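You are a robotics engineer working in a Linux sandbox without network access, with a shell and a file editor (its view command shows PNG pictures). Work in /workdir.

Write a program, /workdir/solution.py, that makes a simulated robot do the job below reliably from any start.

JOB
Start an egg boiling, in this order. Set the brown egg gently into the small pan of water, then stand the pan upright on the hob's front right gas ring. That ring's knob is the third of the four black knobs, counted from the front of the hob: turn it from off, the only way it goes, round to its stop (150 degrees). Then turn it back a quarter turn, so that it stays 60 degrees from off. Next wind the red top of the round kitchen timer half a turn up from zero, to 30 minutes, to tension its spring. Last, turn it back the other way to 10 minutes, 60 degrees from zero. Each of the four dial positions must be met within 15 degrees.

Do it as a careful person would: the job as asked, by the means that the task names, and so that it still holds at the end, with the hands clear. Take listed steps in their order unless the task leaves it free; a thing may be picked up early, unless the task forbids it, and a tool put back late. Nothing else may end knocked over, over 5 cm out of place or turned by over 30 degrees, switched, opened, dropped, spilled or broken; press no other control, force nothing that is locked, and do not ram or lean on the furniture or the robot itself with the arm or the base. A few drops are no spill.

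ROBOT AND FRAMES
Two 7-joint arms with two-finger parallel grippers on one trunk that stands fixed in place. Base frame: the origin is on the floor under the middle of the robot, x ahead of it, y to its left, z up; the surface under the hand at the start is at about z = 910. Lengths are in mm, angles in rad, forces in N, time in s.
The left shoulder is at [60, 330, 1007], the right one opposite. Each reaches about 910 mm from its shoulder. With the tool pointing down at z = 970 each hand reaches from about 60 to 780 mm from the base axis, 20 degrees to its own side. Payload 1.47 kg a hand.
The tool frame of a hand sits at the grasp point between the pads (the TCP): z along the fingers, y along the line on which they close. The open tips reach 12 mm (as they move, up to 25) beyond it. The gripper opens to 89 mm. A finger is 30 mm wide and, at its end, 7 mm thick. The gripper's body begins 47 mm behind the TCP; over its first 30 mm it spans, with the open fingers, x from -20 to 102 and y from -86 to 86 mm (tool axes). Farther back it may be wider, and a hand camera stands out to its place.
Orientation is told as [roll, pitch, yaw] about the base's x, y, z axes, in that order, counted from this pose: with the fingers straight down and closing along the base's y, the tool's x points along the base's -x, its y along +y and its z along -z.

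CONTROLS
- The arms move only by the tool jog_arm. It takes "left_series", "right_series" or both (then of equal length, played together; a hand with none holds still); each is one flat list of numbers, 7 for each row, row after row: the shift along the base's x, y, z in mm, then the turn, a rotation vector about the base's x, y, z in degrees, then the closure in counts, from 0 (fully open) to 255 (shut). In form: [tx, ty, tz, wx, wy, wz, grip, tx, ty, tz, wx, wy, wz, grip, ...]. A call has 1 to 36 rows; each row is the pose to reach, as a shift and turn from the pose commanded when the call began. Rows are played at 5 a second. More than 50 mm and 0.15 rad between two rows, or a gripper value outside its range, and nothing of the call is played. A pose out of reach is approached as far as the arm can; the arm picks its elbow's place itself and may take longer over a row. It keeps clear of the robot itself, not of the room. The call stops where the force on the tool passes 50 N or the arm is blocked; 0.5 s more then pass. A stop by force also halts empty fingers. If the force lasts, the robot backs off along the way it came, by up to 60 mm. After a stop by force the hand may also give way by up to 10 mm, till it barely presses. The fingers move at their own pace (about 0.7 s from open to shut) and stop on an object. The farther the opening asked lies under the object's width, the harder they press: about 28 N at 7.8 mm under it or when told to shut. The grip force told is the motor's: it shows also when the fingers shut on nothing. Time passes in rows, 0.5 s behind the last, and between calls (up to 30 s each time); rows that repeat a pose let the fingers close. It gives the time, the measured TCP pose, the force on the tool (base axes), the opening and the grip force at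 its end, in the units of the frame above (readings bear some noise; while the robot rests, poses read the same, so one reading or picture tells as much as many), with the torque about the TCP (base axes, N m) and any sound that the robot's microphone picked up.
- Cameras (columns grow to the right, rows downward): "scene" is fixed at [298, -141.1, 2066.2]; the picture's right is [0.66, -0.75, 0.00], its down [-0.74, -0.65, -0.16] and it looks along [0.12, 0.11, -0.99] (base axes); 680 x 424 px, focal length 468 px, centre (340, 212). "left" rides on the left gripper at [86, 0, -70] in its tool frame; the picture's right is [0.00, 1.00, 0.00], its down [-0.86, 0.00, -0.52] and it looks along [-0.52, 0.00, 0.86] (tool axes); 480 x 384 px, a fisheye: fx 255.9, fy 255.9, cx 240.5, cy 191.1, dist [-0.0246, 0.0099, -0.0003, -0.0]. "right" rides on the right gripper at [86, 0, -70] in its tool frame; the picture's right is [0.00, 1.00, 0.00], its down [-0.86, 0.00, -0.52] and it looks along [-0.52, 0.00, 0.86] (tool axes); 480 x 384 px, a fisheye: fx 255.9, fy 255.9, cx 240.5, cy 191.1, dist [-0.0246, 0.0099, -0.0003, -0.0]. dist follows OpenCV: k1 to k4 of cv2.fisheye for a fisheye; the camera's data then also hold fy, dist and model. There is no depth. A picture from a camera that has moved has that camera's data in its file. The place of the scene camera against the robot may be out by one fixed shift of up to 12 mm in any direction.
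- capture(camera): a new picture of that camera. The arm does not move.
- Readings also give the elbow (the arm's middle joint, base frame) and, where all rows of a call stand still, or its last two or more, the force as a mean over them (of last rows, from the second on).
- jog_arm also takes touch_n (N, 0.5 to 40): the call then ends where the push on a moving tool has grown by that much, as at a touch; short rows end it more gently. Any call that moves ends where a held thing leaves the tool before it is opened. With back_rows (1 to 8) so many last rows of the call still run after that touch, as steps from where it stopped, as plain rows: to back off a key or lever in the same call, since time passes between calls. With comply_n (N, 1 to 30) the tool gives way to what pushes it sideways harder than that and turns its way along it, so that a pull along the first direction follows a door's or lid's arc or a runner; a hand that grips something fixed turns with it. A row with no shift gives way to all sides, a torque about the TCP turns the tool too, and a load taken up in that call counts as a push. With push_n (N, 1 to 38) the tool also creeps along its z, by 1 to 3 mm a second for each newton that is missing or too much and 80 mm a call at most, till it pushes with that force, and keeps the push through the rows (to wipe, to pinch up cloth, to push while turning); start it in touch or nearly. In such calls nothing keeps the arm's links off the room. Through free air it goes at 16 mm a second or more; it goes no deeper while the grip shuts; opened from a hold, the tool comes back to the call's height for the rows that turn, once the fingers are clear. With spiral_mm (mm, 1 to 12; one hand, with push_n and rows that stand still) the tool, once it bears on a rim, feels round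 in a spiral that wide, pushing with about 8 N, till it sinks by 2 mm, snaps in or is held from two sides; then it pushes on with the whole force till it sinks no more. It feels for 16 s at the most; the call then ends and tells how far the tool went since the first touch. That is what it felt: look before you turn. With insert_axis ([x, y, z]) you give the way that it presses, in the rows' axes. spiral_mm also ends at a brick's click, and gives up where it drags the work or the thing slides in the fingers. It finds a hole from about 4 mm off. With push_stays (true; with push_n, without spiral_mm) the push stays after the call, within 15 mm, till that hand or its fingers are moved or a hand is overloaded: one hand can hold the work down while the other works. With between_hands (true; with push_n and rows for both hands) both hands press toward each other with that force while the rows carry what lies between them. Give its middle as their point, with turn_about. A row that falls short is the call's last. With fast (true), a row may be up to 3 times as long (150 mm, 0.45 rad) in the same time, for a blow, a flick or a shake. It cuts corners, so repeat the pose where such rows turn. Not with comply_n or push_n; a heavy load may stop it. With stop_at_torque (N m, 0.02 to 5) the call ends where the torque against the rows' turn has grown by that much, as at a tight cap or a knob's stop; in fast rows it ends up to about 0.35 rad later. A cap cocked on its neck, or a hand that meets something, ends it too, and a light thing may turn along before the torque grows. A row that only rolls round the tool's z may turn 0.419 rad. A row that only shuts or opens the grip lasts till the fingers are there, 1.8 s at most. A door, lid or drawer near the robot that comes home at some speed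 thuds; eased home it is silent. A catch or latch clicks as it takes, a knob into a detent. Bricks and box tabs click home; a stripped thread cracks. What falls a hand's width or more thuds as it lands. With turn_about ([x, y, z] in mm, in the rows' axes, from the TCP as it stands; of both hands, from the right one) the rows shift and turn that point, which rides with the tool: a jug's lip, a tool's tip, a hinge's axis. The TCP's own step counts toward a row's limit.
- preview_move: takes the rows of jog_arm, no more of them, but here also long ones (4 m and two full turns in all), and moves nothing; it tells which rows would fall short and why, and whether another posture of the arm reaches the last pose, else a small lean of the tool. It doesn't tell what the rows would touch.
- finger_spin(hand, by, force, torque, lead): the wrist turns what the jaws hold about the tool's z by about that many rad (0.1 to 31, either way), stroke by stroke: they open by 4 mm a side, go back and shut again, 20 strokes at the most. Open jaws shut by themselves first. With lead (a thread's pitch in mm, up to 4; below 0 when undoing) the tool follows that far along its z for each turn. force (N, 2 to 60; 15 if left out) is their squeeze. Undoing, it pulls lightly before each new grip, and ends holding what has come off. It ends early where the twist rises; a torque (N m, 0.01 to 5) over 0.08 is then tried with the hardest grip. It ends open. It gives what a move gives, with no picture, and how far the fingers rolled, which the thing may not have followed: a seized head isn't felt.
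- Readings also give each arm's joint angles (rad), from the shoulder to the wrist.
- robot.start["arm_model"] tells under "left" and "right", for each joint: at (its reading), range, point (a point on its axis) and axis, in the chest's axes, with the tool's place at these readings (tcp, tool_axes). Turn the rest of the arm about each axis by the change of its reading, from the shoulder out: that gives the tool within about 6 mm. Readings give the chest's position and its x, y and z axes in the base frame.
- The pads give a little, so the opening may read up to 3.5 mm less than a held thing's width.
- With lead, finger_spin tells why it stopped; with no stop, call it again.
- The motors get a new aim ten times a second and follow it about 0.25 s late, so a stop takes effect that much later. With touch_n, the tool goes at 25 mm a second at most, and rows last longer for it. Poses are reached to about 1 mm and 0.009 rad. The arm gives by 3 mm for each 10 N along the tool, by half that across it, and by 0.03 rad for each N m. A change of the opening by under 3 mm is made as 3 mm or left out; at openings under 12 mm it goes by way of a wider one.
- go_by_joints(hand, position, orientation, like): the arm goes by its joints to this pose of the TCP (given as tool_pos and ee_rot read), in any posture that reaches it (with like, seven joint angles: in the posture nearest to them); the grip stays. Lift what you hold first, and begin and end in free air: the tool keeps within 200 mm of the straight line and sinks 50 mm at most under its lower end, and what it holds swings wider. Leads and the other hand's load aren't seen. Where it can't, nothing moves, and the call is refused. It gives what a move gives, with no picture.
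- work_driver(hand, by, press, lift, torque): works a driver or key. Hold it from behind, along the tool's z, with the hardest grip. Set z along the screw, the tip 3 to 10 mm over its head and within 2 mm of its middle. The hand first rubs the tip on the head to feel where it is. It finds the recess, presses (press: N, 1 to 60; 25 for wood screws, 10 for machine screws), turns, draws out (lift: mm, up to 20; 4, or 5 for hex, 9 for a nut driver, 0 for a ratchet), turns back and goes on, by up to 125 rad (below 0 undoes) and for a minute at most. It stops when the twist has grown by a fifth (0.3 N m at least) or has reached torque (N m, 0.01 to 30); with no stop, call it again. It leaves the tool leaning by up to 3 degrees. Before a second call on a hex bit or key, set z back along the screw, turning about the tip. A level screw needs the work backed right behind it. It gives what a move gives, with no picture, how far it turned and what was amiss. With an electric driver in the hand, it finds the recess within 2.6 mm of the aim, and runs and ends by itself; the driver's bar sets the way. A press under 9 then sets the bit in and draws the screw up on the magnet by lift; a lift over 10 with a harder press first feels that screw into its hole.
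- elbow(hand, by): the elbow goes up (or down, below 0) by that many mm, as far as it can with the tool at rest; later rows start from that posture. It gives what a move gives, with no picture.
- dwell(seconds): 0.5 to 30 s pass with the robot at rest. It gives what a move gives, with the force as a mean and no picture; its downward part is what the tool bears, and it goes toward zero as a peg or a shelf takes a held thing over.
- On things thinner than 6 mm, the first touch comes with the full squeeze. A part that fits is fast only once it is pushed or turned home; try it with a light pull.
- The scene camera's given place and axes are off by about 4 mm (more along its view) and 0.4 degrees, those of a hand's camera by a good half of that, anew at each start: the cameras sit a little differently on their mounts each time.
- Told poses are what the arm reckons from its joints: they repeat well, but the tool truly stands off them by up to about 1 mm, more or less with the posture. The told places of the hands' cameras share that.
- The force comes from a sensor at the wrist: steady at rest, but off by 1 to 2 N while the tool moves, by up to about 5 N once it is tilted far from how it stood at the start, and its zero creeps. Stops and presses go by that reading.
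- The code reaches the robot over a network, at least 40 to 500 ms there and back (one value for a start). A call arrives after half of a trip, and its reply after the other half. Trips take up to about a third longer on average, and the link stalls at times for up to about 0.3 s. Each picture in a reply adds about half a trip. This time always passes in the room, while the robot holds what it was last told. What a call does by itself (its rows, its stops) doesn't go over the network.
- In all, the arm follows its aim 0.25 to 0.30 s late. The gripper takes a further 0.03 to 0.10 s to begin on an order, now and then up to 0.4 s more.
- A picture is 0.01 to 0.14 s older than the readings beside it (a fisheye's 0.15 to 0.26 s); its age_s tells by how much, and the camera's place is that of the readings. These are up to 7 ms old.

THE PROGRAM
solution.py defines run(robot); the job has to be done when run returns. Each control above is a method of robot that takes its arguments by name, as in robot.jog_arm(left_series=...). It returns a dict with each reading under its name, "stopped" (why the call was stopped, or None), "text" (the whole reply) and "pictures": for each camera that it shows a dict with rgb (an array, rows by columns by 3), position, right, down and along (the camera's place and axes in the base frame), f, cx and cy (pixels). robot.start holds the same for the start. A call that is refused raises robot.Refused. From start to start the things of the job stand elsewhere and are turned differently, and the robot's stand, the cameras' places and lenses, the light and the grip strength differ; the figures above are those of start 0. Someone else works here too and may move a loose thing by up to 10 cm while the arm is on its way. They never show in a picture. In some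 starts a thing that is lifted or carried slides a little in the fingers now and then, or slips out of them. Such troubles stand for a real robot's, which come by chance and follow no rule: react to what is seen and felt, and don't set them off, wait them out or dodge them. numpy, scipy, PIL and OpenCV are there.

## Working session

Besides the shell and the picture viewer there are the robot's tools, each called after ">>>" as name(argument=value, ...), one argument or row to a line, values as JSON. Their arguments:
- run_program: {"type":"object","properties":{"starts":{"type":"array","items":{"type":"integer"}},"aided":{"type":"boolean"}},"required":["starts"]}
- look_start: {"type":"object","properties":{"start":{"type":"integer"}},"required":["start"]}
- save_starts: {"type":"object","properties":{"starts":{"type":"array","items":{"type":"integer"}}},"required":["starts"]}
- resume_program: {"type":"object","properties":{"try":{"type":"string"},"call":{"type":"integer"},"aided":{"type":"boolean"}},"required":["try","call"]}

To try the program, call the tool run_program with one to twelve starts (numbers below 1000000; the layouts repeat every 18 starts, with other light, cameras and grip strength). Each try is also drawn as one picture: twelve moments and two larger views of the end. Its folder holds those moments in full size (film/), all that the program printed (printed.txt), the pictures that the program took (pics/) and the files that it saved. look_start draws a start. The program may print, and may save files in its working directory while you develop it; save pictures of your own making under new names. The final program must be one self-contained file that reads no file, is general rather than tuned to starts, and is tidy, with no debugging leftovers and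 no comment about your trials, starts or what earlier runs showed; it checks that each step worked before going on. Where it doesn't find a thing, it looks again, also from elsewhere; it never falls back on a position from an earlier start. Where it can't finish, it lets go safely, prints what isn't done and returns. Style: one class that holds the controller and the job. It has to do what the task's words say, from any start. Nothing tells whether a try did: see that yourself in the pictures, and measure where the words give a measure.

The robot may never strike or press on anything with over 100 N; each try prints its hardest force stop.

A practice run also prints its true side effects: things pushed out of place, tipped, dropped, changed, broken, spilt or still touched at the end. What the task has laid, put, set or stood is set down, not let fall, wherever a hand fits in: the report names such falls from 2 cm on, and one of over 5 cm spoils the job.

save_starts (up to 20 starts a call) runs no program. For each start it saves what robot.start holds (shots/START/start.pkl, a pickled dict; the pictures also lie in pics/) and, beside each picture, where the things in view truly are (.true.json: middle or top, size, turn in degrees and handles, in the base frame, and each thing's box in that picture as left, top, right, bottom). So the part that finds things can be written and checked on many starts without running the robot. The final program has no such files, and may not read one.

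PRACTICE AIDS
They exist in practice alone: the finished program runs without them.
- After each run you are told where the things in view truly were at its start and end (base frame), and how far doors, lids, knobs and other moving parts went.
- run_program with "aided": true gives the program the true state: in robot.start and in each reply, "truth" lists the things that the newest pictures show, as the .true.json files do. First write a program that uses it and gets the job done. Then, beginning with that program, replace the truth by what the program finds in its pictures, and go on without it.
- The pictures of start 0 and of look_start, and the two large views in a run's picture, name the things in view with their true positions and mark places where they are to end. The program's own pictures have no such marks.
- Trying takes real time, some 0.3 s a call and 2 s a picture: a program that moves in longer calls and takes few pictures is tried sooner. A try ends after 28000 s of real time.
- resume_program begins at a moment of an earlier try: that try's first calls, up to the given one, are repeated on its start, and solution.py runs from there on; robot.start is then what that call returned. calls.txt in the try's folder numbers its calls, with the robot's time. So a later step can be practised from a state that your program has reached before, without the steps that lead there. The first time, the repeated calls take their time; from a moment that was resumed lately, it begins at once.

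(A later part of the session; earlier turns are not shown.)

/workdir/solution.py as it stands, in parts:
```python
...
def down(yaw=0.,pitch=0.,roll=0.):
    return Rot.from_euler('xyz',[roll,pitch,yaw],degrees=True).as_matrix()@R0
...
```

View /workdir/start0/pics/000_scene.png

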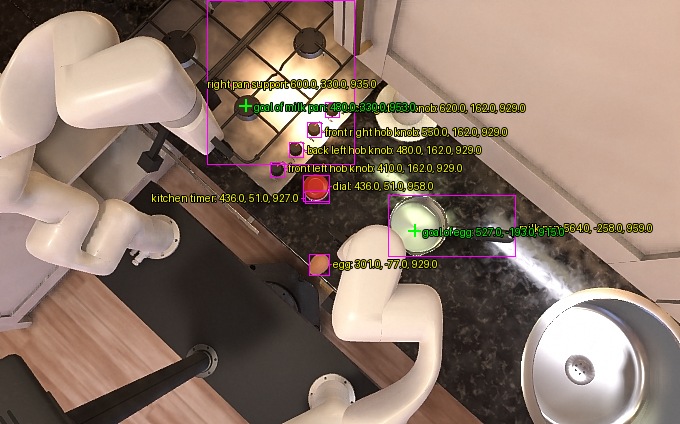

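View /workdir/start0/pics/000_right.png

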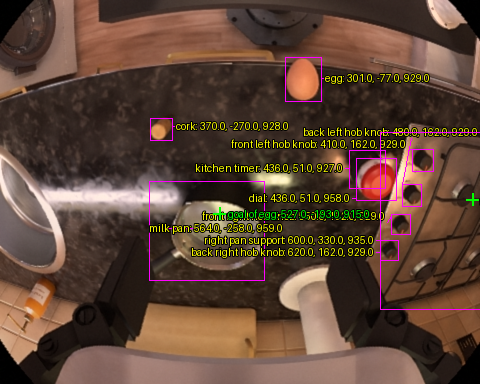

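```bash
mkdir -p /workdir/dev/src && cd /workdir/dev/src && cat > a_head.py <<'E'
"""Start an egg boiling: egg into the pan, pan onto the gas ring, gas knob, kitchen timer.

Lengths are in mm in the base frame and angles in degrees. Things are found in the hands'
pictures, looked at again just before they are touched, and every step is checked afterwards.
"""
import cv2
import numpy as np
from scipy.spatial.transform import Rotation

COUNTER = 910.0
EGG_Z, EGG_LONG, EGG_SHORT = COUNTER + 20.5, 28.5, 21.5     # middle and half axes
RIM_Z, RIM_R, PAN_HEIGHT = COUNTER + 71, 67.5, 71.0
HANDLE_GRIP_R, HANDLE_LEAN = 104.0, 30.0
SUPPORT_Z = COUNTER + 43                                    # top of the hob's pan supports
KNOB_Z, KNOB_R, KNOB_PITCH = COUNTER + 31, 15.0, 70.0
RING_FROM_KNOBS = np.array([-35.0, 168.0])                  # from the middle of the row of knobs
TIMER_TOP, TIMER_R = COUNTER + 62, 31.0
TRAVEL_Z = COUNTER + 150                                    # over all small things, under the cupboard
OPEN = 88.9

SHOULDER = {"left": np.array([60.0, 330.0]), "right": np.array([60.0, -330.0])}
PARKED = {"left": ((300, 520, 1170), 60), "right": ((300, -330, 1170), -45)}
COUNTER_VIEWS = [((340, -150, 1220), 0), ((340, -300, 1200), -25), ((330, 0, 1220), 0),
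                 ((270, -170, 1300), -10)]
HOB_VIEWS = [((340, 190, 1200), 0), ((330, 290, 1200), 10), ((390, 110, 1150), 0)]


def heading(angle):
    return np.array([np.cos(np.radians(angle)), np.sin(np.radians(angle))])


def bearing(vector):
    return float(np.degrees(np.arctan2(vector[1], vector[0])))


def wrap(angle, period=360.0):
    return (angle + period / 2) % period - period / 2


def apart(a, b):
    return float(np.linalg.norm(np.subtract(a[:2], b[:2])))


def attitude(yaw, pitch=0.0, roll=0.0):
    return Rotation.from_euler("xyz", [roll, pitch, yaw], degrees=True)


class EggBoiler:
    """The controller and the job."""

    def __init__(self, robot):
        self.robot = robot
        self.state = robot.start
        self.opening = {"left": OPEN, "right": OPEN}
        self.egg = self.egg_axis = None
        self.pan = self.handle = None
        self.pan_base = COUNTER
        self.timer = self.knob = self.ring = None
        self.bystanders = []

E
cat > b_motion.py <<'E'
    # ------------------------------------------------------------------ moving

    def pose(self, hand):
        """Position, yaw and pitch of a tool; the yaw counts on through the wrist's range."""
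        _, pitch, yaw = np.degrees(self.state[hand + "_ee_rot"])
        lowest = -340 if hand == "right" else -20
        return np.array(self.state[hand + "_tool_pos"], float), (yaw - lowest) % 360 + lowest, pitch

    def width(self, hand):
        return self.state[hand + "_gripper_width"]

    def load(self, hand):
        """The downward force that the tool bears."""
        return -self.state[hand + "_wrist_force"][2]

    def series(self, hand, rows):
        closure = float(np.clip(255 * (1 - self.opening[hand] / OPEN), 0, 255))
        return {hand + "_series": [float(v) for row in rows for v in (*row, closure)]}

    def play(self, hand, rows, **options):
        """Plays rows of shift and turn; tells whether they ran to their end."""
        self.state = self.robot.jog_arm(**self.series(hand, rows), **options)
        return not self.state["stopped"]

    def rows_to(self, hand, place, yaw, pitch, shares):
        start, yaw0, pitch0 = self.pose(hand)
        roll0 = np.degrees(self.state[hand + "_ee_rot"][0])
        back = attitude(yaw0, pitch0, roll0).inv()
        rows = []
        for s in shares:
            turn = attitude(yaw0 + s * (yaw - yaw0), pitch0 + s * (pitch - pitch0), (1 - s) * roll0) * back
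            rows.append([*(s * (np.array(place) - start)), *turn.as_rotvec(degrees=True)])
        return rows

    def reaches(self, hand, place, yaw, pitch=0.0):
        turn = abs(yaw - self.pose(hand)[1])
        if turn > 170:
            return True
        rows = self.rows_to(hand, place, yaw, pitch, np.linspace(0, 1, 5)[1:])
        return "fall short" not in self.robot.preview_move(**self.series(hand, rows))["text"]

    def go(self, hand, place, yaw=None, pitch=None, pace=1.0):
        """Moves through free air with a soft start and end; tells whether the tool arrived."""
        _, yaw0, pitch0 = self.pose(hand)
        yaw, pitch = yaw0 if yaw is None else yaw, pitch0 if pitch is None else pitch
        while True:
            start, yaw0, pitch0 = self.pose(hand)
            turn = np.hypot(yaw - yaw0, pitch - pitch0)
            count = max(np.linalg.norm(place - start) / 30, turn / 5.2) / pace
            share = 1 / np.ceil(max(count / 34, turn / 150, 1))
            t = np.linspace(0, 1, int(np.ceil(count * share)) + 2)[1:]
            if not self.play(hand, self.rows_to(hand, place, yaw, pitch, share * t * t * (3 - 2 * t))):
                return False
            if np.linalg.norm(self.pose(hand)[0] - (start + share * (place - start))) > 8:
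                return False
            if share == 1:
                return abs(self.pose(hand)[1] - yaw) < 4

    def must_go(self, hand, place, yaw=None, pitch=None, pace=1.0):
        if not self.go(hand, place, yaw, pitch, pace):
            raise RuntimeError(f"the {hand} hand can't get to {np.round(place)}")

    def rise(self, hand, z, pace=1.0):
        place = self.pose(hand)[0]
        return place[2] > z - 3 or self.go(hand, (*place[:2], z), pace=pace)

    def travel(self, hand, place, yaw, pitch=0.0):
        """Goes to a place over the tops of things, and keeps low under the wall cupboard."""
        self.rise(hand, min(TRAVEL_Z, max(place[2], TRAVEL_Z - 30)))
        start = self.pose(hand)[0]
        if max(start[2], place[2]) > TRAVEL_Z + 20 and max(start[0], place[0]) > 430:
            low, high = sorted([start, np.array(place, float)], key=lambda p: p[2])
            if low[0] > 430:
                self.must_go(hand, (420, low[1], TRAVEL_Z + 20), yaw, pitch)
        self.must_go(hand, place, yaw, pitch)

    def feel_down(self, hand, z, touch=3.0, step=4.0):
        """Lowers the tool to z or to a touch; tells whether it touched."""
        while True:
            drop = self.pose(hand)[0][2] - z
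            part = min(drop, 36 * step)
            count = max(1, int(np.ceil(part / step)))
            if not self.play(hand, [[0, 0, -part * k / count, 0, 0, 0] for k in range(1, count + 1)],
                             touch_n=touch):
                return True
            if part == drop:
                return False

    def fingers(self, hand, opening):
        self.opening[hand] = float(np.clip(opening, 0, OPEN))
        self.hold(hand, 3)

    def hold(self, hand, count, **options):
        return self.play(hand, [[0] * 6] * count, **options)

    def twist(self, hand, angle, step, **options):
        """Turns the tool about the upright, clockwise from above for a positive angle."""
        count = int(np.clip(np.ceil(abs(angle) / step), 1, 36))
        return self.play(hand, [[0, 0, 0, 0, 0, -angle * k / count] for k in range(1, count + 1)], **options)

    def park(self, hand):
        self.travel(hand, *PARKED[hand])

    # ------------------------------------------------------------------ room for the hand

    def handle_posts(self, handle=None):
        """The pan's handle as a row of posts: x, y, radius and top."""
        way = heading(self.handle if handle is None else handle)
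        return [(*(self.pan + r * way), 13, self.pan_base + 83 + (r - 160) / 4) for r in range(88, 210, 15)]

    def posts(self, *left_out):
        """What stands about, as upright posts, but for the things named."""
        things = {"egg": self.egg is not None and [(*self.egg, EGG_LONG, EGG_Z + EGG_SHORT)],
                  "timer": self.timer is not None and [(*self.timer, TIMER_R, TIMER_TOP)],
                  "pan": self.pan is not None and [(*self.pan, RIM_R + 4, self.pan_base + PAN_HEIGHT)],
                  "handle": self.pan is not None and self.handle_posts()}
        return [p for name, found in things.items() if found and name not in left_out for p in found] \
            + self.bystanders

    @staticmethod
    def hand_outline(opening):
        """Points on the outside of the fingers, the palm and the camera, in the tool's frame."""
        half = opening / 2
        tip = np.sqrt(55 ** 2 - (half - 9) ** 2) - 30
        side = [(half, tip), (half + 8, tip), (half + 13, tip - 35), (half + 27, tip - 46), (half + 42, tip - 58)]
        points = [(x, s * y, z) for y, z in side for x in (-15, 0, 15) for s in (-1, 1)]
        points += [(x, y, -47) for x in (-20, 20) for y in np.linspace(-half - 42, half + 42, 9)]
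        points += [(x, y, -47) for x in (45, 65, 85, 105) for y in (-30, 0, 30)]
        points += [(*(45 * heading(a)), z) for a in range(0, 360, 30) for z in (-77, -150)]
        return np.array(points)

    def room(self, place, yaw, opening, posts, pitch=0.0):
        """The least gap between the hand at this pose and the posts."""
        if not posts:
            return np.inf
        points = place + attitude(yaw, pitch).apply(self.hand_outline(opening) * [-1, 1, -1])
        posts = np.array(posts)
        beside = np.linalg.norm(points[:, None, :2] - posts[:, :2], axis=2) - posts[:, 2]
        return float(np.maximum(beside, points[:, None, 2] - posts[:, 3]).min())

    @staticmethod
    def highest_on_way(start, end, radius, posts):
        """The top of the highest post that something of this radius would meet on a straight way."""
        way = np.linspace(start[:2], end[:2], 40)
        return max([COUNTER] + [top for x, y, r, top in posts
                                if np.linalg.norm(way - (x, y), axis=1).min() < r + radius])

E
cat > d_job.py <<'E'
    # ------------------------------------------------------------------ looking about

    def look(self, hand):
        return self.robot.capture(camera=hand)["pictures"][hand]

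    def survey_hob(self):
        for place, yaw in HOB_VIEWS:
            self.travel("left", place, yaw)
            picture = self.look("left")
            knobs = self.find_knobs(picture)
            ring = None if knobs is None else self.find_burner(picture, knobs.mean(axis=0) + RING_FROM_KNOBS)
            if ring is not None:
                self.knob, self.ring = knobs[2], ring
                self.park("left")
                return
        raise RuntimeError("the hob's knobs and ring are not to be seen")

    def survey_counter(self, *needed):
        """Looks over the counter, from one place after another, until the needed things are seen."""
        self.opening["right"] = OPEN
        missing = set(needed)
        for place, yaw in COUNTER_VIEWS:
            self.travel("right", place, yaw)
            picture = self.look("right")
            self.bystanders = self.find_bystanders(picture) or self.bystanders
            timer = self.find_timer(picture)
            if timer is not None:
                self.timer = timer
                missing.discard("timer")
            if "pan" in needed:
                pan = self.find_pan(picture, RIM_Z)
                if pan is not None:
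                    self.pan, self.handle = pan
                    self.pan_base = COUNTER
                    missing.discard("pan")
            if "egg" in needed:
                egg = self.find_egg(picture)
                if egg is not None:
                    self.egg, self.egg_axis = egg
                    missing.discard("egg")
            if not missing:
                break
        return missing

    def look_down_on(self, spot):
        """A picture with the right camera straight above a spot, the wrist leaning toward its shoulder."""
        spot = np.array([min(spot[0], 620), spot[1]])
        yaw = bearing(SHOULDER["right"] - spot) % 360 - 360
        self.opening["right"] = OPEN
        self.travel("right", (*(spot + 40 * heading(yaw)), TRAVEL_Z + 18), yaw, HANDLE_LEAN)
        return self.look("right")

    def look_into_pan(self):
        """Brings the pan's place up to date from above; tells whether the egg lies in it."""
        for _ in range(4):
            expected = self.pan
            picture = self.look_down_on(expected)
            pan = self.find_pan(picture, self.pan_base + PAN_HEIGHT, expected)
            if pan is not None:
                self.pan, self.handle = pan
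                if apart(self.pan, expected) < 35:
                    return self.egg_is_in_pan(picture)
            elif self.survey_counter("pan"):
                break
        raise RuntimeError("the pan is not to be seen")

    # ------------------------------------------------------------------ the egg

    def egg_grasp(self):
        """Yaw, opening and room of the best grasp: across the egg, as far as its neighbours allow."""
        posts, now = self.posts("egg"), self.pose("right")[1]
        options = []
        for yaw in range(-275, -24, 5):
            skew = wrap(yaw - self.egg_axis, 180)
            span = 2 * np.hypot(*(heading(skew) * (EGG_SHORT, EGG_LONG)))
            for spare in (18, 12):
                room = self.room((*self.egg, EGG_Z + 10.5), yaw, span + spare, posts)
                merit = min(room, 12) - abs(skew) / 9 + spare / 4 - abs(yaw - now) / 100
                options.append((merit, yaw, span + spare, room))
        return max(options)[1:]

    def pick_egg(self):
        """Takes the egg; tells whether the fingers hold it."""
        for _ in range(5):
            yaw, opening, room = self.egg_grasp()
            if room < 3 and self.room((*self.egg, EGG_Z + 10.5), yaw, opening, self.handle_posts()) < 3:
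                self.swing_pan()
                continue
            self.opening["right"] = opening
            self.travel("right", (*self.egg, TRAVEL_Z - 15), yaw)
            expected, axis = self.egg, self.egg_axis
            picture = self.look("right")
            egg = self.find_egg(picture, expected)
            if egg is None:
                return False
            self.egg, self.egg_axis = egg
            timer = self.find_timer(picture, self.timer)
            self.timer = self.timer if timer is None else timer
            if apart(self.egg, expected) < 10 and abs(wrap(self.egg_axis - axis, 180)) < 12:
                break
        else:
            return False
        self.must_go("right", (*self.egg, TRAVEL_Z - 20), yaw)
        self.feel_down("right", EGG_Z + 10.5, touch=4, step=5)
        egg = self.find_egg(self.look("right"), self.egg)
        if self.pose("right")[0][2] > EGG_Z + 15 or egg is None or apart(egg[0], self.egg) > 9:
            return False
        span = 2 * np.hypot(*(heading(yaw - self.egg_axis) * (EGG_SHORT, EGG_LONG)))
        self.fingers("right", span - 6)
        if self.state["right_gripper_force"] < 10:
            self.fingers("right", 2 * EGG_SHORT - 6)
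        if not self.holds_egg():
            self.fingers("right", opening)
        return self.holds_egg()

    def holds_egg(self):
        return self.width("right") > self.opening["right"] + 1.5 and self.width("right") > 2 * EGG_SHORT - 6

    def set_egg_in_pan(self):
        """Carries the held egg over the pan, lowers it to the bottom and lets go."""
        start, yaw0, _ = self.pose("right")
        self.egg = None
        for _ in range(5):
            posts = self.posts("pan")
            place = (*self.pan, EGG_Z + 14)
            yaw = max(range(-275, -24, 5),
                      key=lambda y: min(self.room(place, y, 55, posts), 20) - abs(y - yaw0) / 30)
            low_things = [p for p in self.posts() if p[3] < TRAVEL_Z]
            z = self.highest_on_way(self.pose("right")[0], self.pan, 50, low_things) + 48
            if not (self.rise("right", z, pace=0.5) and self.holds_egg()
                    and self.go("right", (*self.pan, z), yaw, pace=0.7) and self.holds_egg()):
                return
            expected = self.pan
            pan = self.find_pan(self.look("right"), RIM_Z, expected)
            if pan is None:
                continue
            self.pan, self.handle = pan
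            if apart(self.pan, expected) < 10:
                break
        else:
            raise RuntimeError("the pan is not where the egg was taken")
        self.go("right", (*self.pan, z), yaw)
        self.feel_down("right", EGG_Z + 35, touch=4, step=5)
        self.look("right")
        for _ in range(3):
            if self.feel_down("right", EGG_Z + 10, touch=2, step=2.5) and self.pose("right")[0][2] > EGG_Z + 24:
                continue
            break
        self.fingers("right", self.width("right") + 12)
        self.rise("right", TRAVEL_Z, pace=0.6)

    def egg_into_pan(self):
        for _ in range(6):
            missing = self.survey_counter("egg", "pan", "timer")
            if "pan" in missing:
                raise RuntimeError("the pan is not to be seen")
            if self.look_into_pan():
                return
            if "egg" in missing:
                raise RuntimeError("the egg is not to be seen")
            if self.pick_egg():
                self.set_egg_in_pan()
                if self.look_into_pan():
                    self.egg = None
                    return
        raise RuntimeError("the egg can't be set into the pan")

    # ------------------------------------------------------------------ the pan

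    def over_handle(self, radius, flip, pitch):
        """Hovers over the handle where a fresh picture shows it; gives the tool's yaw, or None."""
        for _ in range(4):
            yaw = (self.handle + flip + 300) % 360 - 300
            spot = self.pan + radius * heading(self.handle)
            self.opening["right"] = 50
            self.travel("right", (*spot, self.pan_base + 135), yaw, pitch)
            pan = self.find_pan(self.look("right"), self.pan_base + PAN_HEIGHT, self.pan)
            if pan is None:
                return None
            self.pan, self.handle = pan
            seen = self.pan + radius * heading(self.handle)
            if apart(seen, spot) < 10:
                yaw += wrap(self.handle + flip - yaw)
                self.must_go("right", (*seen, self.pan_base + 130), yaw, pitch)
                return yaw
            if apart(seen, spot) > 25:
                return None
        return None

    def handle_is_handy(self, handle):
        """Whether the leaning grasp that carries the pan fits with the handle pointing this way."""
        yaw = (handle + 300) % 360 - 300
        spot = self.pan + HANDLE_GRIP_R * heading(handle)
        wrist = spot + 125 * heading(handle)
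        return -215 < yaw < -50 and apart(wrist, SHOULDER["right"]) < 590 and \
            self.room((*spot, self.pan_base + 52), yaw, 50, self.posts("pan", "handle"), HANDLE_LEAN) > 8

    def swing_pan(self):
        """Turns the pan where it stands so that its handle is easy to take and out of the way."""
        posts = self.posts("pan", "handle")

        def merit(goal):
            room = min(self.room((*(self.pan + 115 * heading(a)), COUNTER + 66), a + 180, 30, posts)
                       for a in np.linspace(self.handle, self.handle + wrap(goal - self.handle), 12))
            egg_gap = 150 if self.egg is None else min(apart(p, self.egg) for p in self.handle_posts(goal))
            return min(room, 12) + 20 * self.handle_is_handy(goal) + min(egg_gap, 120) / 10 - abs(goal + 100) / 30

        goal = max(range(-200, -59, 10), key=merit)
        flip = 180 if abs(wrap(self.handle + 10)) < 80 else 0
        yaw = self.over_handle(115, flip, 0.0)
        if yaw is None:
            return
        self.feel_down("right", COUNTER + 66, touch=4, step=5)
        if self.pose("right")[0][2] < COUNTER + 72:
            self.fingers("right", 0)
            if self.width("right") > 15:
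                turn = wrap(goal - self.handle)
                count = int(np.clip(abs(turn) / 3, 2, 36))
                pivot = [*map(float, self.pan - self.pose("right")[0][:2]), 0.0]
                self.play("right", [[0, 0, 0, 0, 0, turn * k / count] for k in range(1, count + 1)],
                          turn_about=pivot)
                self.handle += self.pose("right")[1] - yaw
            self.fingers("right", 50)
        self.rise("right", TRAVEL_Z)
        self.look_into_pan()

    def pick_pan(self):
        """Takes the handle with the hand leaning back, so that its end bears against the palm."""
        if self.over_handle(HANDLE_GRIP_R, 0, HANDLE_LEAN) is None:
            return False
        self.feel_down("right", self.pan_base + 75, touch=4, step=5)
        self.look("right")
        self.feel_down("right", self.pan_base + 46, touch=2.5, step=3)
        if self.pose("right")[0][2] > self.pan_base + 62:
            return False
        self.fingers("right", 0)
        if not self.holds_pan():
            self.fingers("right", 50)
        return self.holds_pan()

    def holds_pan(self):
        return self.opening["right"] == 0 and 14 < self.width("right") < 34

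    def carry_pan(self):
        """Lifts the held pan, carries it over the ring and sets it down."""
        start, yaw, pitch = self.pose("right")
        above_base = start[2] - self.pan_base
        free = self.load("right")
        self.look("right")
        self.go("right", start + (0, 0, 15), pace=0.15)
        self.look("right")
        if not self.holds_pan():
            return
        via = np.array([min(self.pan[0], self.ring[0] + 60), self.pan[1]])
        low_things = [p for p in self.posts("pan", "handle") if p[3] < TRAVEL_Z]
        top = max(SUPPORT_Z, self.highest_on_way(self.pan, via, 150, low_things),
                  self.highest_on_way(via, self.ring, 150, low_things))
        z = top + 20 + above_base
        self.rise("right", z, pace=0.4)
        for goal in (-145, -135, -125, -115):
            place = (*(self.ring + HANDLE_GRIP_R * heading(goal)), z)
            if self.reaches("right", place, goal, pitch):
                break
        half = (yaw + goal) / 2
        if apart(via, self.pan) > 10:
            self.go("right", (*(via + HANDLE_GRIP_R * heading(half)), z), half, pace=0.5)
        if not (self.holds_pan() and self.go("right", place, goal, pace=0.55) and self.holds_pan()):
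            return
        self.look("right")
        self.go("right", (*place[:2], SUPPORT_Z + above_base + 15), pace=0.4)
        self.look("right")
        self.feel_down("right", SUPPORT_Z + above_base - 8, touch=5, step=2)
        self.look("right")
        self.fingers("right", 50)
        self.pan, self.handle, self.pan_base = self.ring, goal, SUPPORT_Z
        self.rise("right", self.pan_base + 135, pace=0.5)
        self.look("right")

    def pan_onto_ring(self):
        for _ in range(6):
            if not self.handle_is_handy(self.handle):
                self.swing_pan()
            elif self.pick_pan():
                self.carry_pan()
                if self.pan_base == SUPPORT_Z:
                    self.park("right")
                    return
                self.fingers("right", 50)
                self.survey_counter("pan")
            else:
                self.look_into_pan()
        raise RuntimeError("the pan can't be stood on the ring")

    # ------------------------------------------------------------------ the gas knob

    def set_gas(self):
        hand = "left"
        self.opening[hand] = 50
        self.must_go(hand, (self.ring[0] - 60, self.knob[1] - 10, TRAVEL_Z + 70), 25, 0)
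        self.must_go(hand, (self.ring[0] - 10, self.knob[1] - 10, TRAVEL_Z))
        seen = []
        for yaw in (20, 175):
            self.must_go(hand, (*self.knob, KNOB_Z + 90), yaw)
            picture = self.look(hand)
            seen.append(self.find_knob(picture, self.knob))
        self.knob = np.mean(seen, axis=0)
        self.must_go(hand, (*self.knob, KNOB_Z + 40))
        self.feel_down(hand, KNOB_Z + 4, touch=4, step=5)
        self.fingers(hand, 2 * KNOB_R - 6)
        self.look(hand)
        self.twist(hand, 135, 6, stop_at_torque=0.6)
        self.look(hand)
        self.twist(hand, 30, 1.5, stop_at_torque=0.15)
        angle = self.knob_angle(self.look(hand), self.knob)
        for _ in range(4):
            self.twist(hand, 60 - angle, 5)
            angle = self.knob_angle(self.look(hand), self.knob)
            if abs(angle - 60) < 3:
                break
        self.fingers(hand, 50)
        self.rise(hand, KNOB_Z + 90)
        self.look(hand)
        self.must_go(hand, (self.ring[0] - 10, self.knob[1] - 10, TRAVEL_Z), 120)
        self.must_go(hand, (self.ring[0] - 60, self.knob[1] - 10, TRAVEL_Z + 70), 90)
        self.must_go(hand, *PARKED[hand])

    # ------------------------------------------------------------------ the timer

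    def timer_stroke(self, yaw, angle, push):
        hand = "right"
        self.go(hand, (*self.timer, TIMER_TOP + 30), yaw)
        self.feel_down(hand, TIMER_TOP + 3, touch=4, step=5)
        self.fingers(hand, 0)
        push = push * self.state["right_gripper_force"]
        self.look(hand)
        self.hold(hand, 5, push_n=push)
        self.twist(hand, angle, 6, push_n=push)
        self.look(hand)
        self.hold(hand, 4, push_n=2)
        self.fingers(hand, 80)
        self.rise(hand, TIMER_TOP + 30)

    def set_timer(self):
        hand = "right"
        self.survey_counter("timer")
        self.opening[hand] = 80
        for yaw in (-25, -115, -205, -115):
            self.travel(hand, (*self.timer, TIMER_TOP + 60), yaw)
            self.timer = self.find_timer(self.look(hand), self.timer)
        self.timer_stroke(-25, 90, 0.75)
        self.timer_stroke(-25, 90, 0.75)
        self.timer_stroke(-115, -60, 0.75)
        self.timer_stroke(-115, -58, 0.75)
        self.rise(hand, TIMER_TOP + 60)
        self.look(hand)
        self.park(hand)

    # ------------------------------------------------------------------ the job

    def run(self):
        steps = [("find the hob", self.survey_hob), ("egg into the pan", self.egg_into_pan),
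                 ("pan onto the ring", self.pan_onto_ring), ("gas knob", self.set_gas),
                 ("timer", self.set_timer)]
        for number, (_, step) in enumerate(steps):
            try:
                step()
            except (RuntimeError, self.robot.Refused) as trouble:
                print(f"Stopped: {trouble}. Not done:", ", ".join(name for name, _ in steps[number:]))
                return
        print("Done.")

E
cat > z_tail.py <<'E'

def run(robot):
    EggBoiler(robot).run()
E
cat > ../log.py <<'E'

import json, sys
class Logged(EggBoiler):
    """dev only: logs calls and truth"""
    def __init__(self, robot):
        super().__init__(robot); self.T = {}; self.n = 0; self.recs = []; self.lines = open('log.txt', 'w'); self.note(robot.start)
    def note(self, r):
        for t in r.get('truth', []) or []:
            self.T[t['name'] + ('_top' if 'top' in t else '')] = t
        self.fresh = {t['name'] + ('_top' if 'top' in t else '') for t in r.get('truth', []) or []}
    def who(self):
        f = sys._getframe(2); out = []
        while f:
            if f.f_code.co_name not in ('run', 'play', 'must_go', 'look', '<module>') and 'self' in f.f_locals and f.f_locals['self'] is self: out.append(f.f_code.co_name)
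            f = f.f_back
        return '<'.join(out[:3])
    def say(self, *a):
        print(*a, file=self.lines); self.lines.flush()
    def play(self, hand, rows, **o):
        ok = super().play(hand, rows, **o); r = self.state; p, y, pt = self.pose(hand)
        extra = [l for l in r['text'].split('\n') if l.startswith('heard') or 'short' in l]
        self.say('%6.1f %s %-40s n%d p %s y %.1f pt %.1f F %s M %s w %.1f/%.0f gf %.0f %s %s %s' % (r['clock'], hand[0], self.who(), len(rows), np.round(p, 1).tolist(), y, pt, r[hand + '_wrist_force'], r[hand + '_torque'], self.width(hand), self.opening[hand], r[hand + '_gripper_force'], o or '', (r['stopped'] or '')[:110], [e[:110] for e in extra] or ''))
        return ok
    def look(self, hand):
        r = self.robot.capture(camera=hand); self.note(r); self.n += 1
        p = r['pictures'][hand]; T = self.T
        g = lambda n, k: T[n].get(k) if n in T and n in self.fresh else None
        self.recs.append(dict(n=self.n, hand=hand, who=self.who(), pose=np.hstack(self.pose(hand)).tolist(), width=self.width(hand), position=np.array(p['position']).tolist(), truth={k: T[k] for k in self.fresh}))
        json.dump(self.recs, open('recs.json', 'w'))
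        self.say('   LOOK', self.n, self.who(), *(['egg', g('egg', 'centre'), 'pan', g('milk pan_top', 'top'), g('milk pan', 'yaw'), g('milk pan', 'tilt'), 'knob', g('front right hob knob', 'now'), 'tim', g('dial', 'centre'), g('kitchen timer', 'yaw'), g('dial', 'now')] if self.fresh else []))
        return p
E
cat > ../aided.py <<'E'

class Aided(Logged):
    def xy(self, n, k='centre'): return np.array(self.T[n][k][:2], float)
    def find_knobs(self, p):
        k = self.xy('front right hob knob'); return np.array([k + (d, 0) for d in (-140, -70, 0, 70)])
    def find_burner(self, p, g): return g
    def find_knob(self, p, g): return self.xy('front right hob knob')
    def knob_angle(self, p, g): return self.T['front right hob knob']['now']
    def find_bystanders(self, p): return [(*(self.ring + (270, -313)), 46, 1207), (*(self.ring + (-110, -600)), 12, 946)]
    def find_timer(self, p, g=None): return self.xy('dial')
    def find_pan(self, p, z, g=None): return self.xy('milk pan_top', 'top'), self.T['milk pan']['yaw']
    def find_egg(self, p, g=None): return self.xy('egg'), self.T['egg']['yaw'] + 90
    def egg_is_in_pan(self, p): return apart(self.xy('egg'), self.xy('milk pan_top', 'top')) < 55

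def run(robot):
    Aided(robot).run()
E
cd /workdir; cat dev/src/a_head.py dev/src/b_motion.py dev/src/d_job.py dev/log.py dev/aided.py > solution.py; python3 -c "import solution"
```

```text
(no output)
```

>>> run_program(
  starts=[1],
  aided=true,
)

```text
start 1: the program ran to its end; ended at 111 s after 59 calls; force stops 0; side effects: none; picture: runs/012_start1/film.png
truly, at the start (base frame, mm): egg middle [375.0, -216.0, 929.0], turned 3.0 degrees; milk pan top [548.0, -279.0, 915.0], turned 6.0 degrees; milk pan middle [623.0, -275.0, 959.0], turned 6.0 degrees; front right gas ring top [530.0, 280.0, 953.0], turned -90.0 degrees; front right hob knob middle [600.0, 112.0, 929.0], turned to 0.0 degrees (shut 0.0, open 150.0); dial middle [603.0, -104.0, 958.0], turned to 0.0 degrees (shut 0.0, open 355.0); front left hob knob middle [460.0, 112.0, 929.0], turned to 0.0 degrees (shut 0.0, open 150.0); back left hob knob middle [530.0, 112.0, 929.0], turned to 0.0 degrees (shut 0.0, open 150.0); cork middle [420.0, -320.0, 928.0], turned -90.0 degrees; oven temperature dial middle [340.0, 265.0, 819.0], turned to 0.0 degrees (shut 0.0, open 250.0); right pan support middle [650.0, 280.0, 935.0], turned -90.0 degrees; back right hob knob middle [670.0, 112.0, 929.0], turned to 0.0 degrees (shut 0.0, open 150.0); kitchen timer middle [603.0, -104.0, 927.0], turned -51.0 degrees
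truly, at the end (base frame, mm): egg middle [525.0, 284.0, 981.0], turned 103.0 degrees; milk pan top [529.0, 281.0, 958.0], turned -145.0 degrees; milk pan middle [465.0, 241.0, 1002.0], turned -145.0 degrees; front right gas ring top [530.0, 280.0, 953.0], turned -90.0 degrees; front right hob knob middle [600.0, 112.0, 929.0], turned to 0.0 degrees (shut 0.0, open 150.0); dial middle [603.0, -104.0, 958.0], turned to 0.0 degrees (shut 0.0, open 355.0); front left hob knob middle [460.0, 112.0, 929.0], turned to 0.0 degrees (shut 0.0, open 150.0); back left hob knob middle [530.0, 112.0, 929.0], turned to 0.0 degrees (shut 0.0, open 150.0); right pan support middle [650.0, 280.0, 935.0], turned -90.0 degrees; oven temperature dial middle [340.0, 265.0, 819.0], turned to 0.0 degrees (shut 0.0, open 250.0); back right hob knob middle [670.0, 112.0, 929.0], turned to 0.0 degrees (shut 0.0, open 150.0); oven function dial middle [340.0, 455.0, 819.0], turned to 45.0 degrees (shut 0.0, open 160.0); kitchen timer middle [603.0, -104.0, 927.0], turned -51.0 degrees; left pan support middle [650.0, 525.0, 935.0], turned -90.0 degrees
truly, parts that move: front right hob knob turns from 0 (shut) to 150 (open) degrees: 0 at the start, 0 to 0 on the way, 0 at the end; dial turns from 0 (shut) to 355 (open) degrees: 0 at the start, 0 to 0 on the way, 0 at the end; front left hob knob turns from 0 (shut) to 150 (open) degrees: 0 at the start, 0 to 0 on the way, 0 at the end; back left hob knob turns from 0 (shut) to 150 (open) degrees: 0 at the start, 0 to 0 on the way, 0 at the end; oven temperature dial turns from 0 (shut) to 250 (open) degrees: 0 at the start, 0 to 0 on the way, 0 at the end; back right hob knob turns from 0 (shut) to 150 (open) degrees: 0 at the start, 0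 to 0 on the way, 0 at the end; oven function dial turns from 0 (shut) to 160 (open) degrees: 45 at the start, 45 to 45 on the way, 45 at the end; dishwasher door turns from 0 (shut) to 88 (open) degrees: -0 at the start, -0 to -0 on the way, -0 at the end
Stopped: the right hand can't get to [ 420.  221. 1080.]. Not done: pan onto the ring, gas knob, timer
```

```bash
cd /workdir; ls runs/012_start1 runs/012_start1/pics | head -30; cut -c1-230 runs/012_start1/log.txt | sed -e 's/ pt -\?0\.[0-9]//' -e 's/\[\([-0-9.]*\), \([-0-9.]*\), \([-0-9.]*\)\]/(\1 \2 \3)/g' | tr -s ' ' | tail -62
```

```text
runs/012_start1:
calls.txt
film
film.png
log.txt
pics
printed.txt
recs.json
solution.py

runs/012_start1/pics:
000_left.json
000_left.png
000_right.json
000_right.png
000_scene.json
000_scene.png
002_left.json
002_left.png
006_right.json
006_right.png
011_right.json
011_right.png
014_right.json
014_right.png
018_right.json
018_right.png
023_right.json
023_right.png
026_right.json
 1.2 l go<travel<survey_hob n3 p (339.5 189.8 1199.8) y 0.0 F (0.5 0.1 0.2) M (-0.02 0.08 0.0) w 88.8/89 gf 0 
 LOOK 1 survey_hob egg (375.0 -216.0 929.0) pan (548.0 -279.0 915.0) 6.0 0 knob 0.0 tim (603.0 -104.0 958.0) -51.0 0.0
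 4.6 l go<travel<park n13 p (300.2 520.4 1170.7) y 60.1 F (0.4 -0.1 0.1) M (0.01 0.06 0.0) w 88.8/89 gf 0 
 5.8 r go<travel<survey_counter n3 p (340.0 -149.7 1219.7) y 0.0 F (-0.1 -0.1 0.2) M (0.03 -0.01 0.0) w 88.8/89 gf 0 
 LOOK 2 survey_counter<egg_into_pan egg (375.0 -216.0 929.0) pan (548.0 -279.0 915.0) 6.0 0 knob 0.0 tim (603.0 -104.0 958.0) -51.0 0.0
 10.1 r go<travel<look_down_on n18 p (380.5 -216.9 1150.1) y -86.8 pt 15.1 F (0.2 -0.2 0.1) M (0.02 0.03 0.02) w 88.8/89 gf 0 
 14.5 r go<travel<look_down_on n19 p (419.0 -283.1 1080.0) y -174.3 pt 30.2 F (0.0 0.3 -0.1) M (-0.04 0.0 -0.03) w 88.8/89 gf 0 
 16.0 r go<travel<look_down_on n4 p (508.7 -283.7 1078.2) y -174.3 pt 29.8 F (-0.2 0.1 0.3) M (-0.01 0.01 -0.03) w 88.8/89 gf 0 
 LOOK 3 look_down_on<look_into_pan<egg_into_pan egg (375.0 -216.0 929.0) pan (548.0 -279.0 915.0) 6.0 0 knob 0.0 tim (603.0 -104.0 958.0) -51.0 0.0
 20.8 r go<travel<pick_egg n20 p (374.9 -215.8 1045.0) y -84.6 F (0.0 -0.2 0.0) M (0.02 0.01 0.0) w 60.8/61 gf 0 
 LOOK 4 pick_egg<egg_into_pan egg (375.0 -216.0 929.0) pan (548.0 -279.0 915.0) 6.0 0 knob 0.0 tim (603.0 -104.0 958.0) -51.0 0.0
 21.9 r go<pick_egg<egg_into_pan n2 p (375.3 -215.5 1039.8) y -85.2 F (0.0 -0.2 0.1) M (0.02 0.01 -0.01) w 60.8/61 gf 0 
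 26.5 r feel_down<pick_egg<egg_into_pan n20 p (375.0 -215.8 940.9) y -85.2 F (-0.1 0.2 0.1) M (-0.02 -0.01 0.01) w 60.8/61 gf 0 {'touch_n': 4} 
 LOOK 5 pick_egg<egg_into_pan egg (375.0 -216.0 929.0) pan (548.0 -279.0 915.0) 6.0 0 knob 0.0 tim (603.0 -104.0 958.0) -51.0 0.0
 28.1 r hold<fingers<pick_egg n3 p (374.9 -215.8 941.0) y -85.2 F (0.2 0.2 0.1) M (-0.01 -0.03 0.0) w 41.2/37 gf 19 
 30.1 r go<rise<set_egg_in_pan n7 p (375.6 -215.9 1029.4) y -85.2 F (0.2 0.0 -0.4) M (0.01 0.01 0.0) w 41.2/37 gf 18 
 33.1 r go<set_egg_in_pan<egg_into_pan n12 p (548.0 -278.7 1028.6) y -124.8 F (-0.1 0.1 -0.5) M (-0.01 0.0 0.0) w 41.2/37 gf 18 
 LOOK 6 set_egg_in_pan<egg_into_pan egg (548.0 -279.0 1017.0) pan (548.0 -279.0 915.0) 6.0 0 knob 0.0 tim (603.0 -104.0 958.0) -51.0 0.0
 34.3 r go<set_egg_in_pan<egg_into_pan n2 p (548.0 -279.7 1028.7) y -125.2 F (0.0 0.1 -0.5) M (-0.03 0.01 0.0) w 41.2/37 gf 19 
 37.5 r feel_down<set_egg_in_pan<egg_into_pan n13 p (547.3 -279.4 966.0) y -125.2 F (-0.1 -0.1 -0.4) M (0.01 -0.02 0.0) w 41.2/37 gf 19 {'touch_n': 4} 
 LOOK 7 set_egg_in_pan<egg_into_pan egg (547.0 -280.0 954.0) pan (548.0 -279.0 915.0) 6.0 0 knob 0.0 tim (603.0 -104.0 958.0) -51.0 0.0
 40.4 r feel_down<set_egg_in_pan<egg_into_pan n11 p (547.9 -279.3 946.0) y -125.2 F (-0.1 0.1 0.3) M (-0.04 0.02 0.0) w 41.2/37 gf 19 {'touch_n': 2} stopped in row 11 (right hand): the force on the tool changed by
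 41.8 r hold<fingers<set_egg_in_pan n3 p (547.9 -279.3 946.1) y -125.2 F (0.1 0.1 0.0) M (-0.02 0.01 0.0) w 53.6/53 gf 0 
 44.0 r go<rise<set_egg_in_pan n8 p (548.0 -278.7 1059.8) y -125.2 F (0.0 -0.1 -0.1) M (0.01 0.0 0.0) w 53.2/53 gf 0 
 47.3 r go<travel<look_down_on n13 p (507.6 -283.3 1078.3) y -173.9 pt 30.0 F (0.0 0.0 0.1) M (0.0 0.02 -0.01) w 88.8/89 gf 0 
 LOOK 8 look_down_on<look_into_pan<egg_into_pan egg (547.0 -280.0 934.0) pan (548.0 -279.0 915.0) 6.0 0 knob 0.0 tim (603.0 -104.0 958.0) -51.0 0.0
 49.4 r go<travel<over_handle n7 p (662.6 -267.0 1044.8) y -173.9 F (0.1 0.2 0.1) M (-0.03 0.02 -0.01) w 50.0/50 gf 0 
 LOOK 9 over_handle<swing_pan<pan_onto_ring egg (547.0 -280.0 934.0) pan (548.0 -279.0 915.0) 6.0 0 knob 0.0 tim (603.0 -104.0 958.0) -51.0 0.0
 50.6 r go<over_handle<swing_pan n2 p (662.6 -267.6 1040.0) y -174.0 F (0.0 0.3 0.3) M (-0.05 -0.01 -0.01) w 50.0/50 gf 0 
 53.8 r feel_down<swing_pan<pan_onto_ring n13 p (662.2 -266.9 976.2) y -174.0 F (-0.1 0.2 -0.1) M (-0.02 -0.02 0.01) w 50.0/50 gf 0 {'touch_n': 4} 
 55.4 r hold<fingers<swing_pan n3 p (662.1 -267.0 976.0) y -174.0 F (0.1 0.7 0.3) M (-0.05 0.02 -0.01) w 25.6/0 gf 28 
 63.0 r swing_pan<pan_onto_ring n35 p (528.3 -392.1 975.7) y -280.1 F (-0.3 -1.2 0.4) M (0.11 0.34 0.0) w 25.6/0 gf 28 {'turn_about': (-114.10000000000002 -12.0 0.0)} 
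 64.7 r hold<fingers<swing_pan n3 p (528.3 -392.1 975.7) y -280.1 F (0.2 0.1 0.0) M (0.0 0.03 0.0) w 50.0/50 gf 0 
 66.1 r go<rise<swing_pan n4 p (527.8 -392.3 1060.4) y -280.1 F (-0.1 -0.2 0.0) M (0.02 -0.02 0.0) w 50.0/50 gf 0 
 71.3 r go<travel<look_down_on n23 p (508.4 -283.3 1078.5) y -174.2 pt 30.1 F (0.0 0.2 0.2) M (-0.01 0.02 -0.03) w 88.8/89 gf 0 
 LOOK 10 look_down_on<look_into_pan<swing_pan egg (540.0 -265.0 934.0) pan (546.0 -279.0 915.0) -99.0 0 knob 0.0 tim (603.0 -104.0 958.0) -51.0 0.0
 75.3 r go<travel<over_handle n16 p (530.4 -382.2 1043.9) y -98.9 pt 29.8 F (0.3 0.1 0.2) M (-0.04 0.02 0.02) w 50.0/50 gf 0 
 LOOK 11 over_handle<pick_pan<pan_onto_ring egg (540.0 -265.0 934.0) pan (546.0 -279.0 915.0) -99.0 0 knob 0.0 tim (603.0 -104.0 958.0) -51.0 0.0
 76.5 r go<over_handle<pick_pan n2 p (529.6 -381.0 1040.2) y -98.9 pt 29.7 F (0.1 0.2 0.2) M (-0.04 0.02 0.02) w 50.0/50 gf 0 
 79.5 r feel_down<pick_pan<pan_onto_ring n12 p (529.2 -381.1 985.3) y -98.9 pt 29.7 F (0.0 0.1 0.2) M (-0.03 0.01 0.01) w 50.0/50 gf 0 {'touch_n': 4} 
 LOOK 12 pick_pan<pan_onto_ring egg (540.0 -265.0 934.0) pan (546.0 -279.0 915.0) -99.0 0 knob 0.0 tim (603.0 -104.0 958.0) -51.0 0.0
 82.3 r feel_down<pick_pan<pan_onto_ring n10 p (529.5 -380.8 961.9) y -98.9 pt 29.4 F (-0.3 1.0 1.1) M (-0.15 0.0 -0.02) w 50.0/50 gf 0 {'touch_n': 2.5} stopped in row 10 (right hand): the force on the tool changed 
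 83.9 r hold<fingers<pick_pan n3 p (529.5 -381.2 962.0) y -99.0 pt 29.4 F (-0.9 -0.6 0.3) M (-0.04 -0.07 0.04) w 24.4/0 gf 28 
 LOOK 13 carry_pan<pan_onto_ring egg (538.0 -264.0 934.0) pan (546.0 -279.0 915.0) -99.0 0 knob 0.0 tim (603.0 -104.0 958.0) -51.0 0.0
 85.6 r go<carry_pan<pan_onto_ring n5 p (529.3 -381.0 976.6) y -99.1 pt 29.6 F (0.0 0.4 -6.7) M (-0.66 0.09 -0.01) w 24.4/0 gf 28 
 LOOK 14 carry_pan<pan_onto_ring egg (537.0 -264.0 950.0) pan (545.0 -279.0 929.0) -99.0 0 knob 0.0 tim (603.0 -104.0 958.0) -51.0 0.0
 87.8 r go<rise<carry_pan n7 p (529.3 -381.3 1044.1) y -99.1 pt 29.7 F (0.1 0.1 -7.4) M (-0.65 0.11 0.02) w 24.4/0 gf 28 
 92.6 r go<carry_pan<pan_onto_ring n20 p (486.8 -80.2 1043.5) y -122.0 pt 29.8 F (-0.1 0.0 -7.1) M (-0.58 0.34 -0.01) w 24.4/0 gf 28 
 98.1 r go<carry_pan<pan_onto_ring n20 p (445.4 219.6 1045.4) y -145.0 pt 29.8 F (0.7 -0.1 -6.9) M (-0.35 0.58 0.0) w 24.4/0 gf 28 
 LOOK 15 carry_pan<pan_onto_ring egg (539.0 294.0 1020.0) pan (530.0 279.0 999.0) -145.0 0 knob 0.0 tim (603.0 -104.0 958.0) -51.0 0.0
 99.6 r go<carry_pan<pan_onto_ring n4 p (444.8 220.4 1019.0) y -145.0 pt 29.8 F (0.2 -0.5 -7.1) M (-0.37 0.57 -0.02) w 24.4/0 gf 28 
 LOOK 16 carry_pan<pan_onto_ring egg (532.0 287.0 996.0) pan (529.0 280.0 973.0) -145.0 0 knob 0.0 tim (603.0 -104.0 958.0) -51.0 0.0
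 102.7 r feel_down<carry_pan<pan_onto_ring n11 p (444.5 220.8 1003.5) y -145.2 pt 30.5 F (-0.5 -0.7 -3.5) M (-0.28 0.42 0.0) w 24.4/0 gf 28 {'touch_n': 5} stopped in row 11 (right hand): the force on the tool changed 
 LOOK 17 carry_pan<pan_onto_ring egg (531.0 300.0 980.0) pan (529.0 281.0 959.0) -145.0 1 knob 0.0 tim (603.0 -104.0 958.0) -51.0 0.0
 104.4 r hold<fingers<carry_pan n3 p (444.8 221.5 1003.8) y -145.1 pt 29.7 F (0.2 -0.3 1.8) M (-0.06 0.16 0.03) w 50.0/50 gf 0 
 107.2 r go<rise<carry_pan n7 p (445.1 220.9 1086.3) y -145.2 pt 29.9 F (0.6 0.1 0.1) M (-0.02 0.09 0.01) w 50.0/50 gf 0 
 LOOK 18 carry_pan<pan_onto_ring egg (529.0 297.0 979.0) pan (529.0 281.0 958.0) -145.0 0 knob 0.0 tim (603.0 -104.0 958.0) -51.0 0.0
 111.2 r go<travel<park n22 p (423.7 220.1 1080.9) y -66.6 pt 6.6 F (-0.1 -0.1 -0.1) M (0.01 -0.01 0.0) w 50.0/50 gf 0 ['right hand out of reach, approached as far as the arm can: row 16 (row 16: 
```

View /workdir/runs/012_start1/film.png

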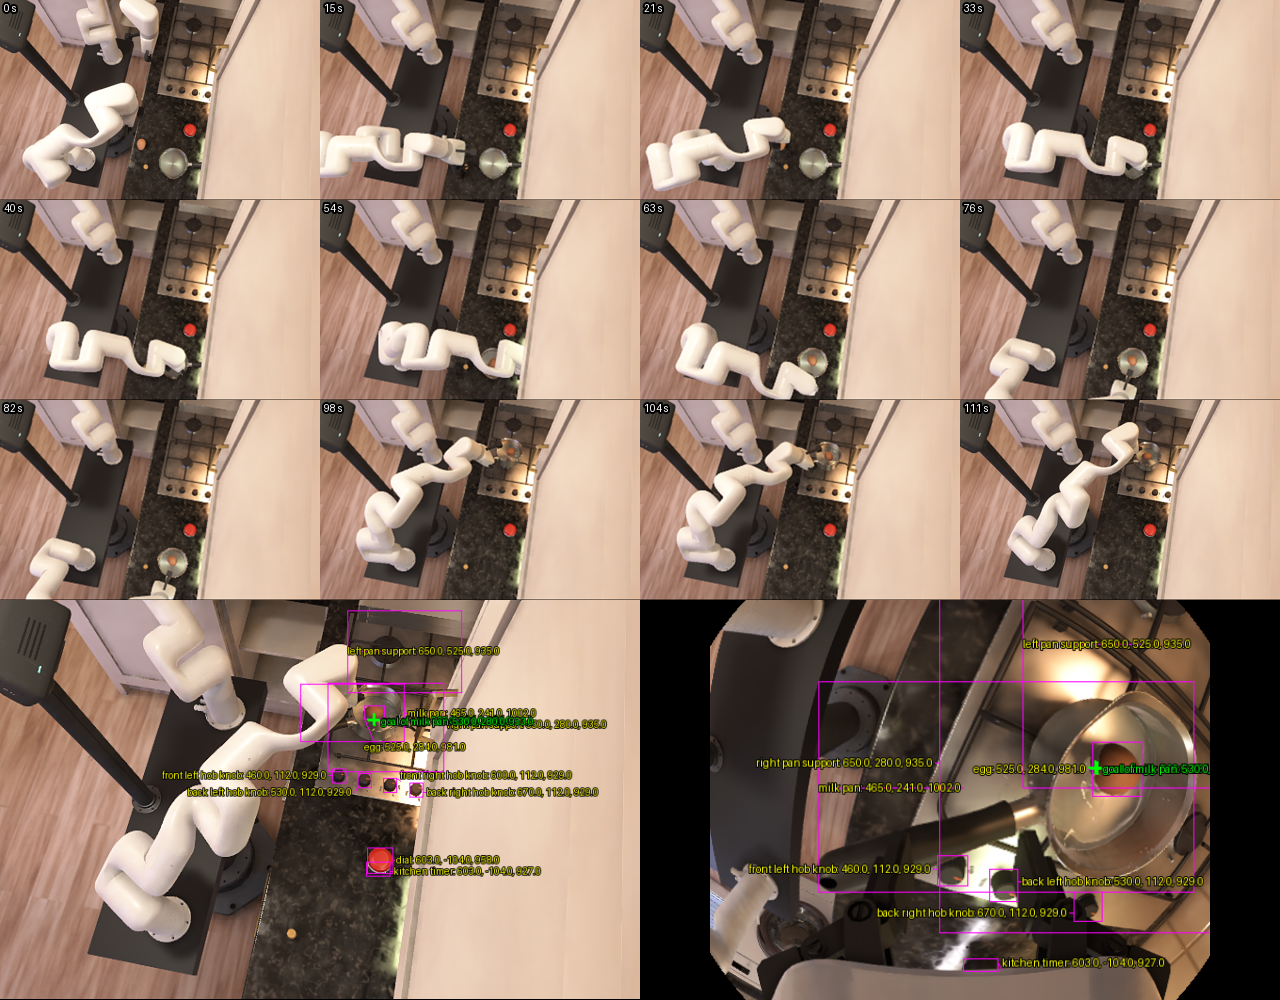

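```bash
cd /workdir; python3 - <<'E'
p='dev/src/d_job.py'; s=open(p).read()
s=s.replace("""                if self.pan_base == SUPPORT_Z:
                    self.park("right")""","""                if self.pan_base == SUPPORT_Z:
                    self.must_go("right", (400, self.ring[1] - 380, TRAVEL_Z + 30))""")
open(p,'w').write(s)
E
cat > dev/lg.sh <<'E'
# usage: lg.sh rundir [grep pattern] [width]
D=$(ls -d /workdir/runs/$1* | tail -1)
sed -e 's/ pt -\?0\.[0-9]//' -e 's/\[\([-0-9.]*\), \([-0-9.]*\), \([-0-9.]*\)\]/(\1 \2 \3)/g' -e 's/\.0\([ )]\)/\1/g' -e 's/ (right hand)//' -e 's/ (left hand)//' -e 's/the force on the tool changed.*/TOUCH/' $D/log.txt | tr -s ' ' | grep -E "${2:-.}" | cut -c1-${3:-220}
E
cat dev/src/a_head.py dev/src/b_motion.py dev/src/d_job.py dev/log.py dev/aided.py > solution.py
```

```text
(no output)
```

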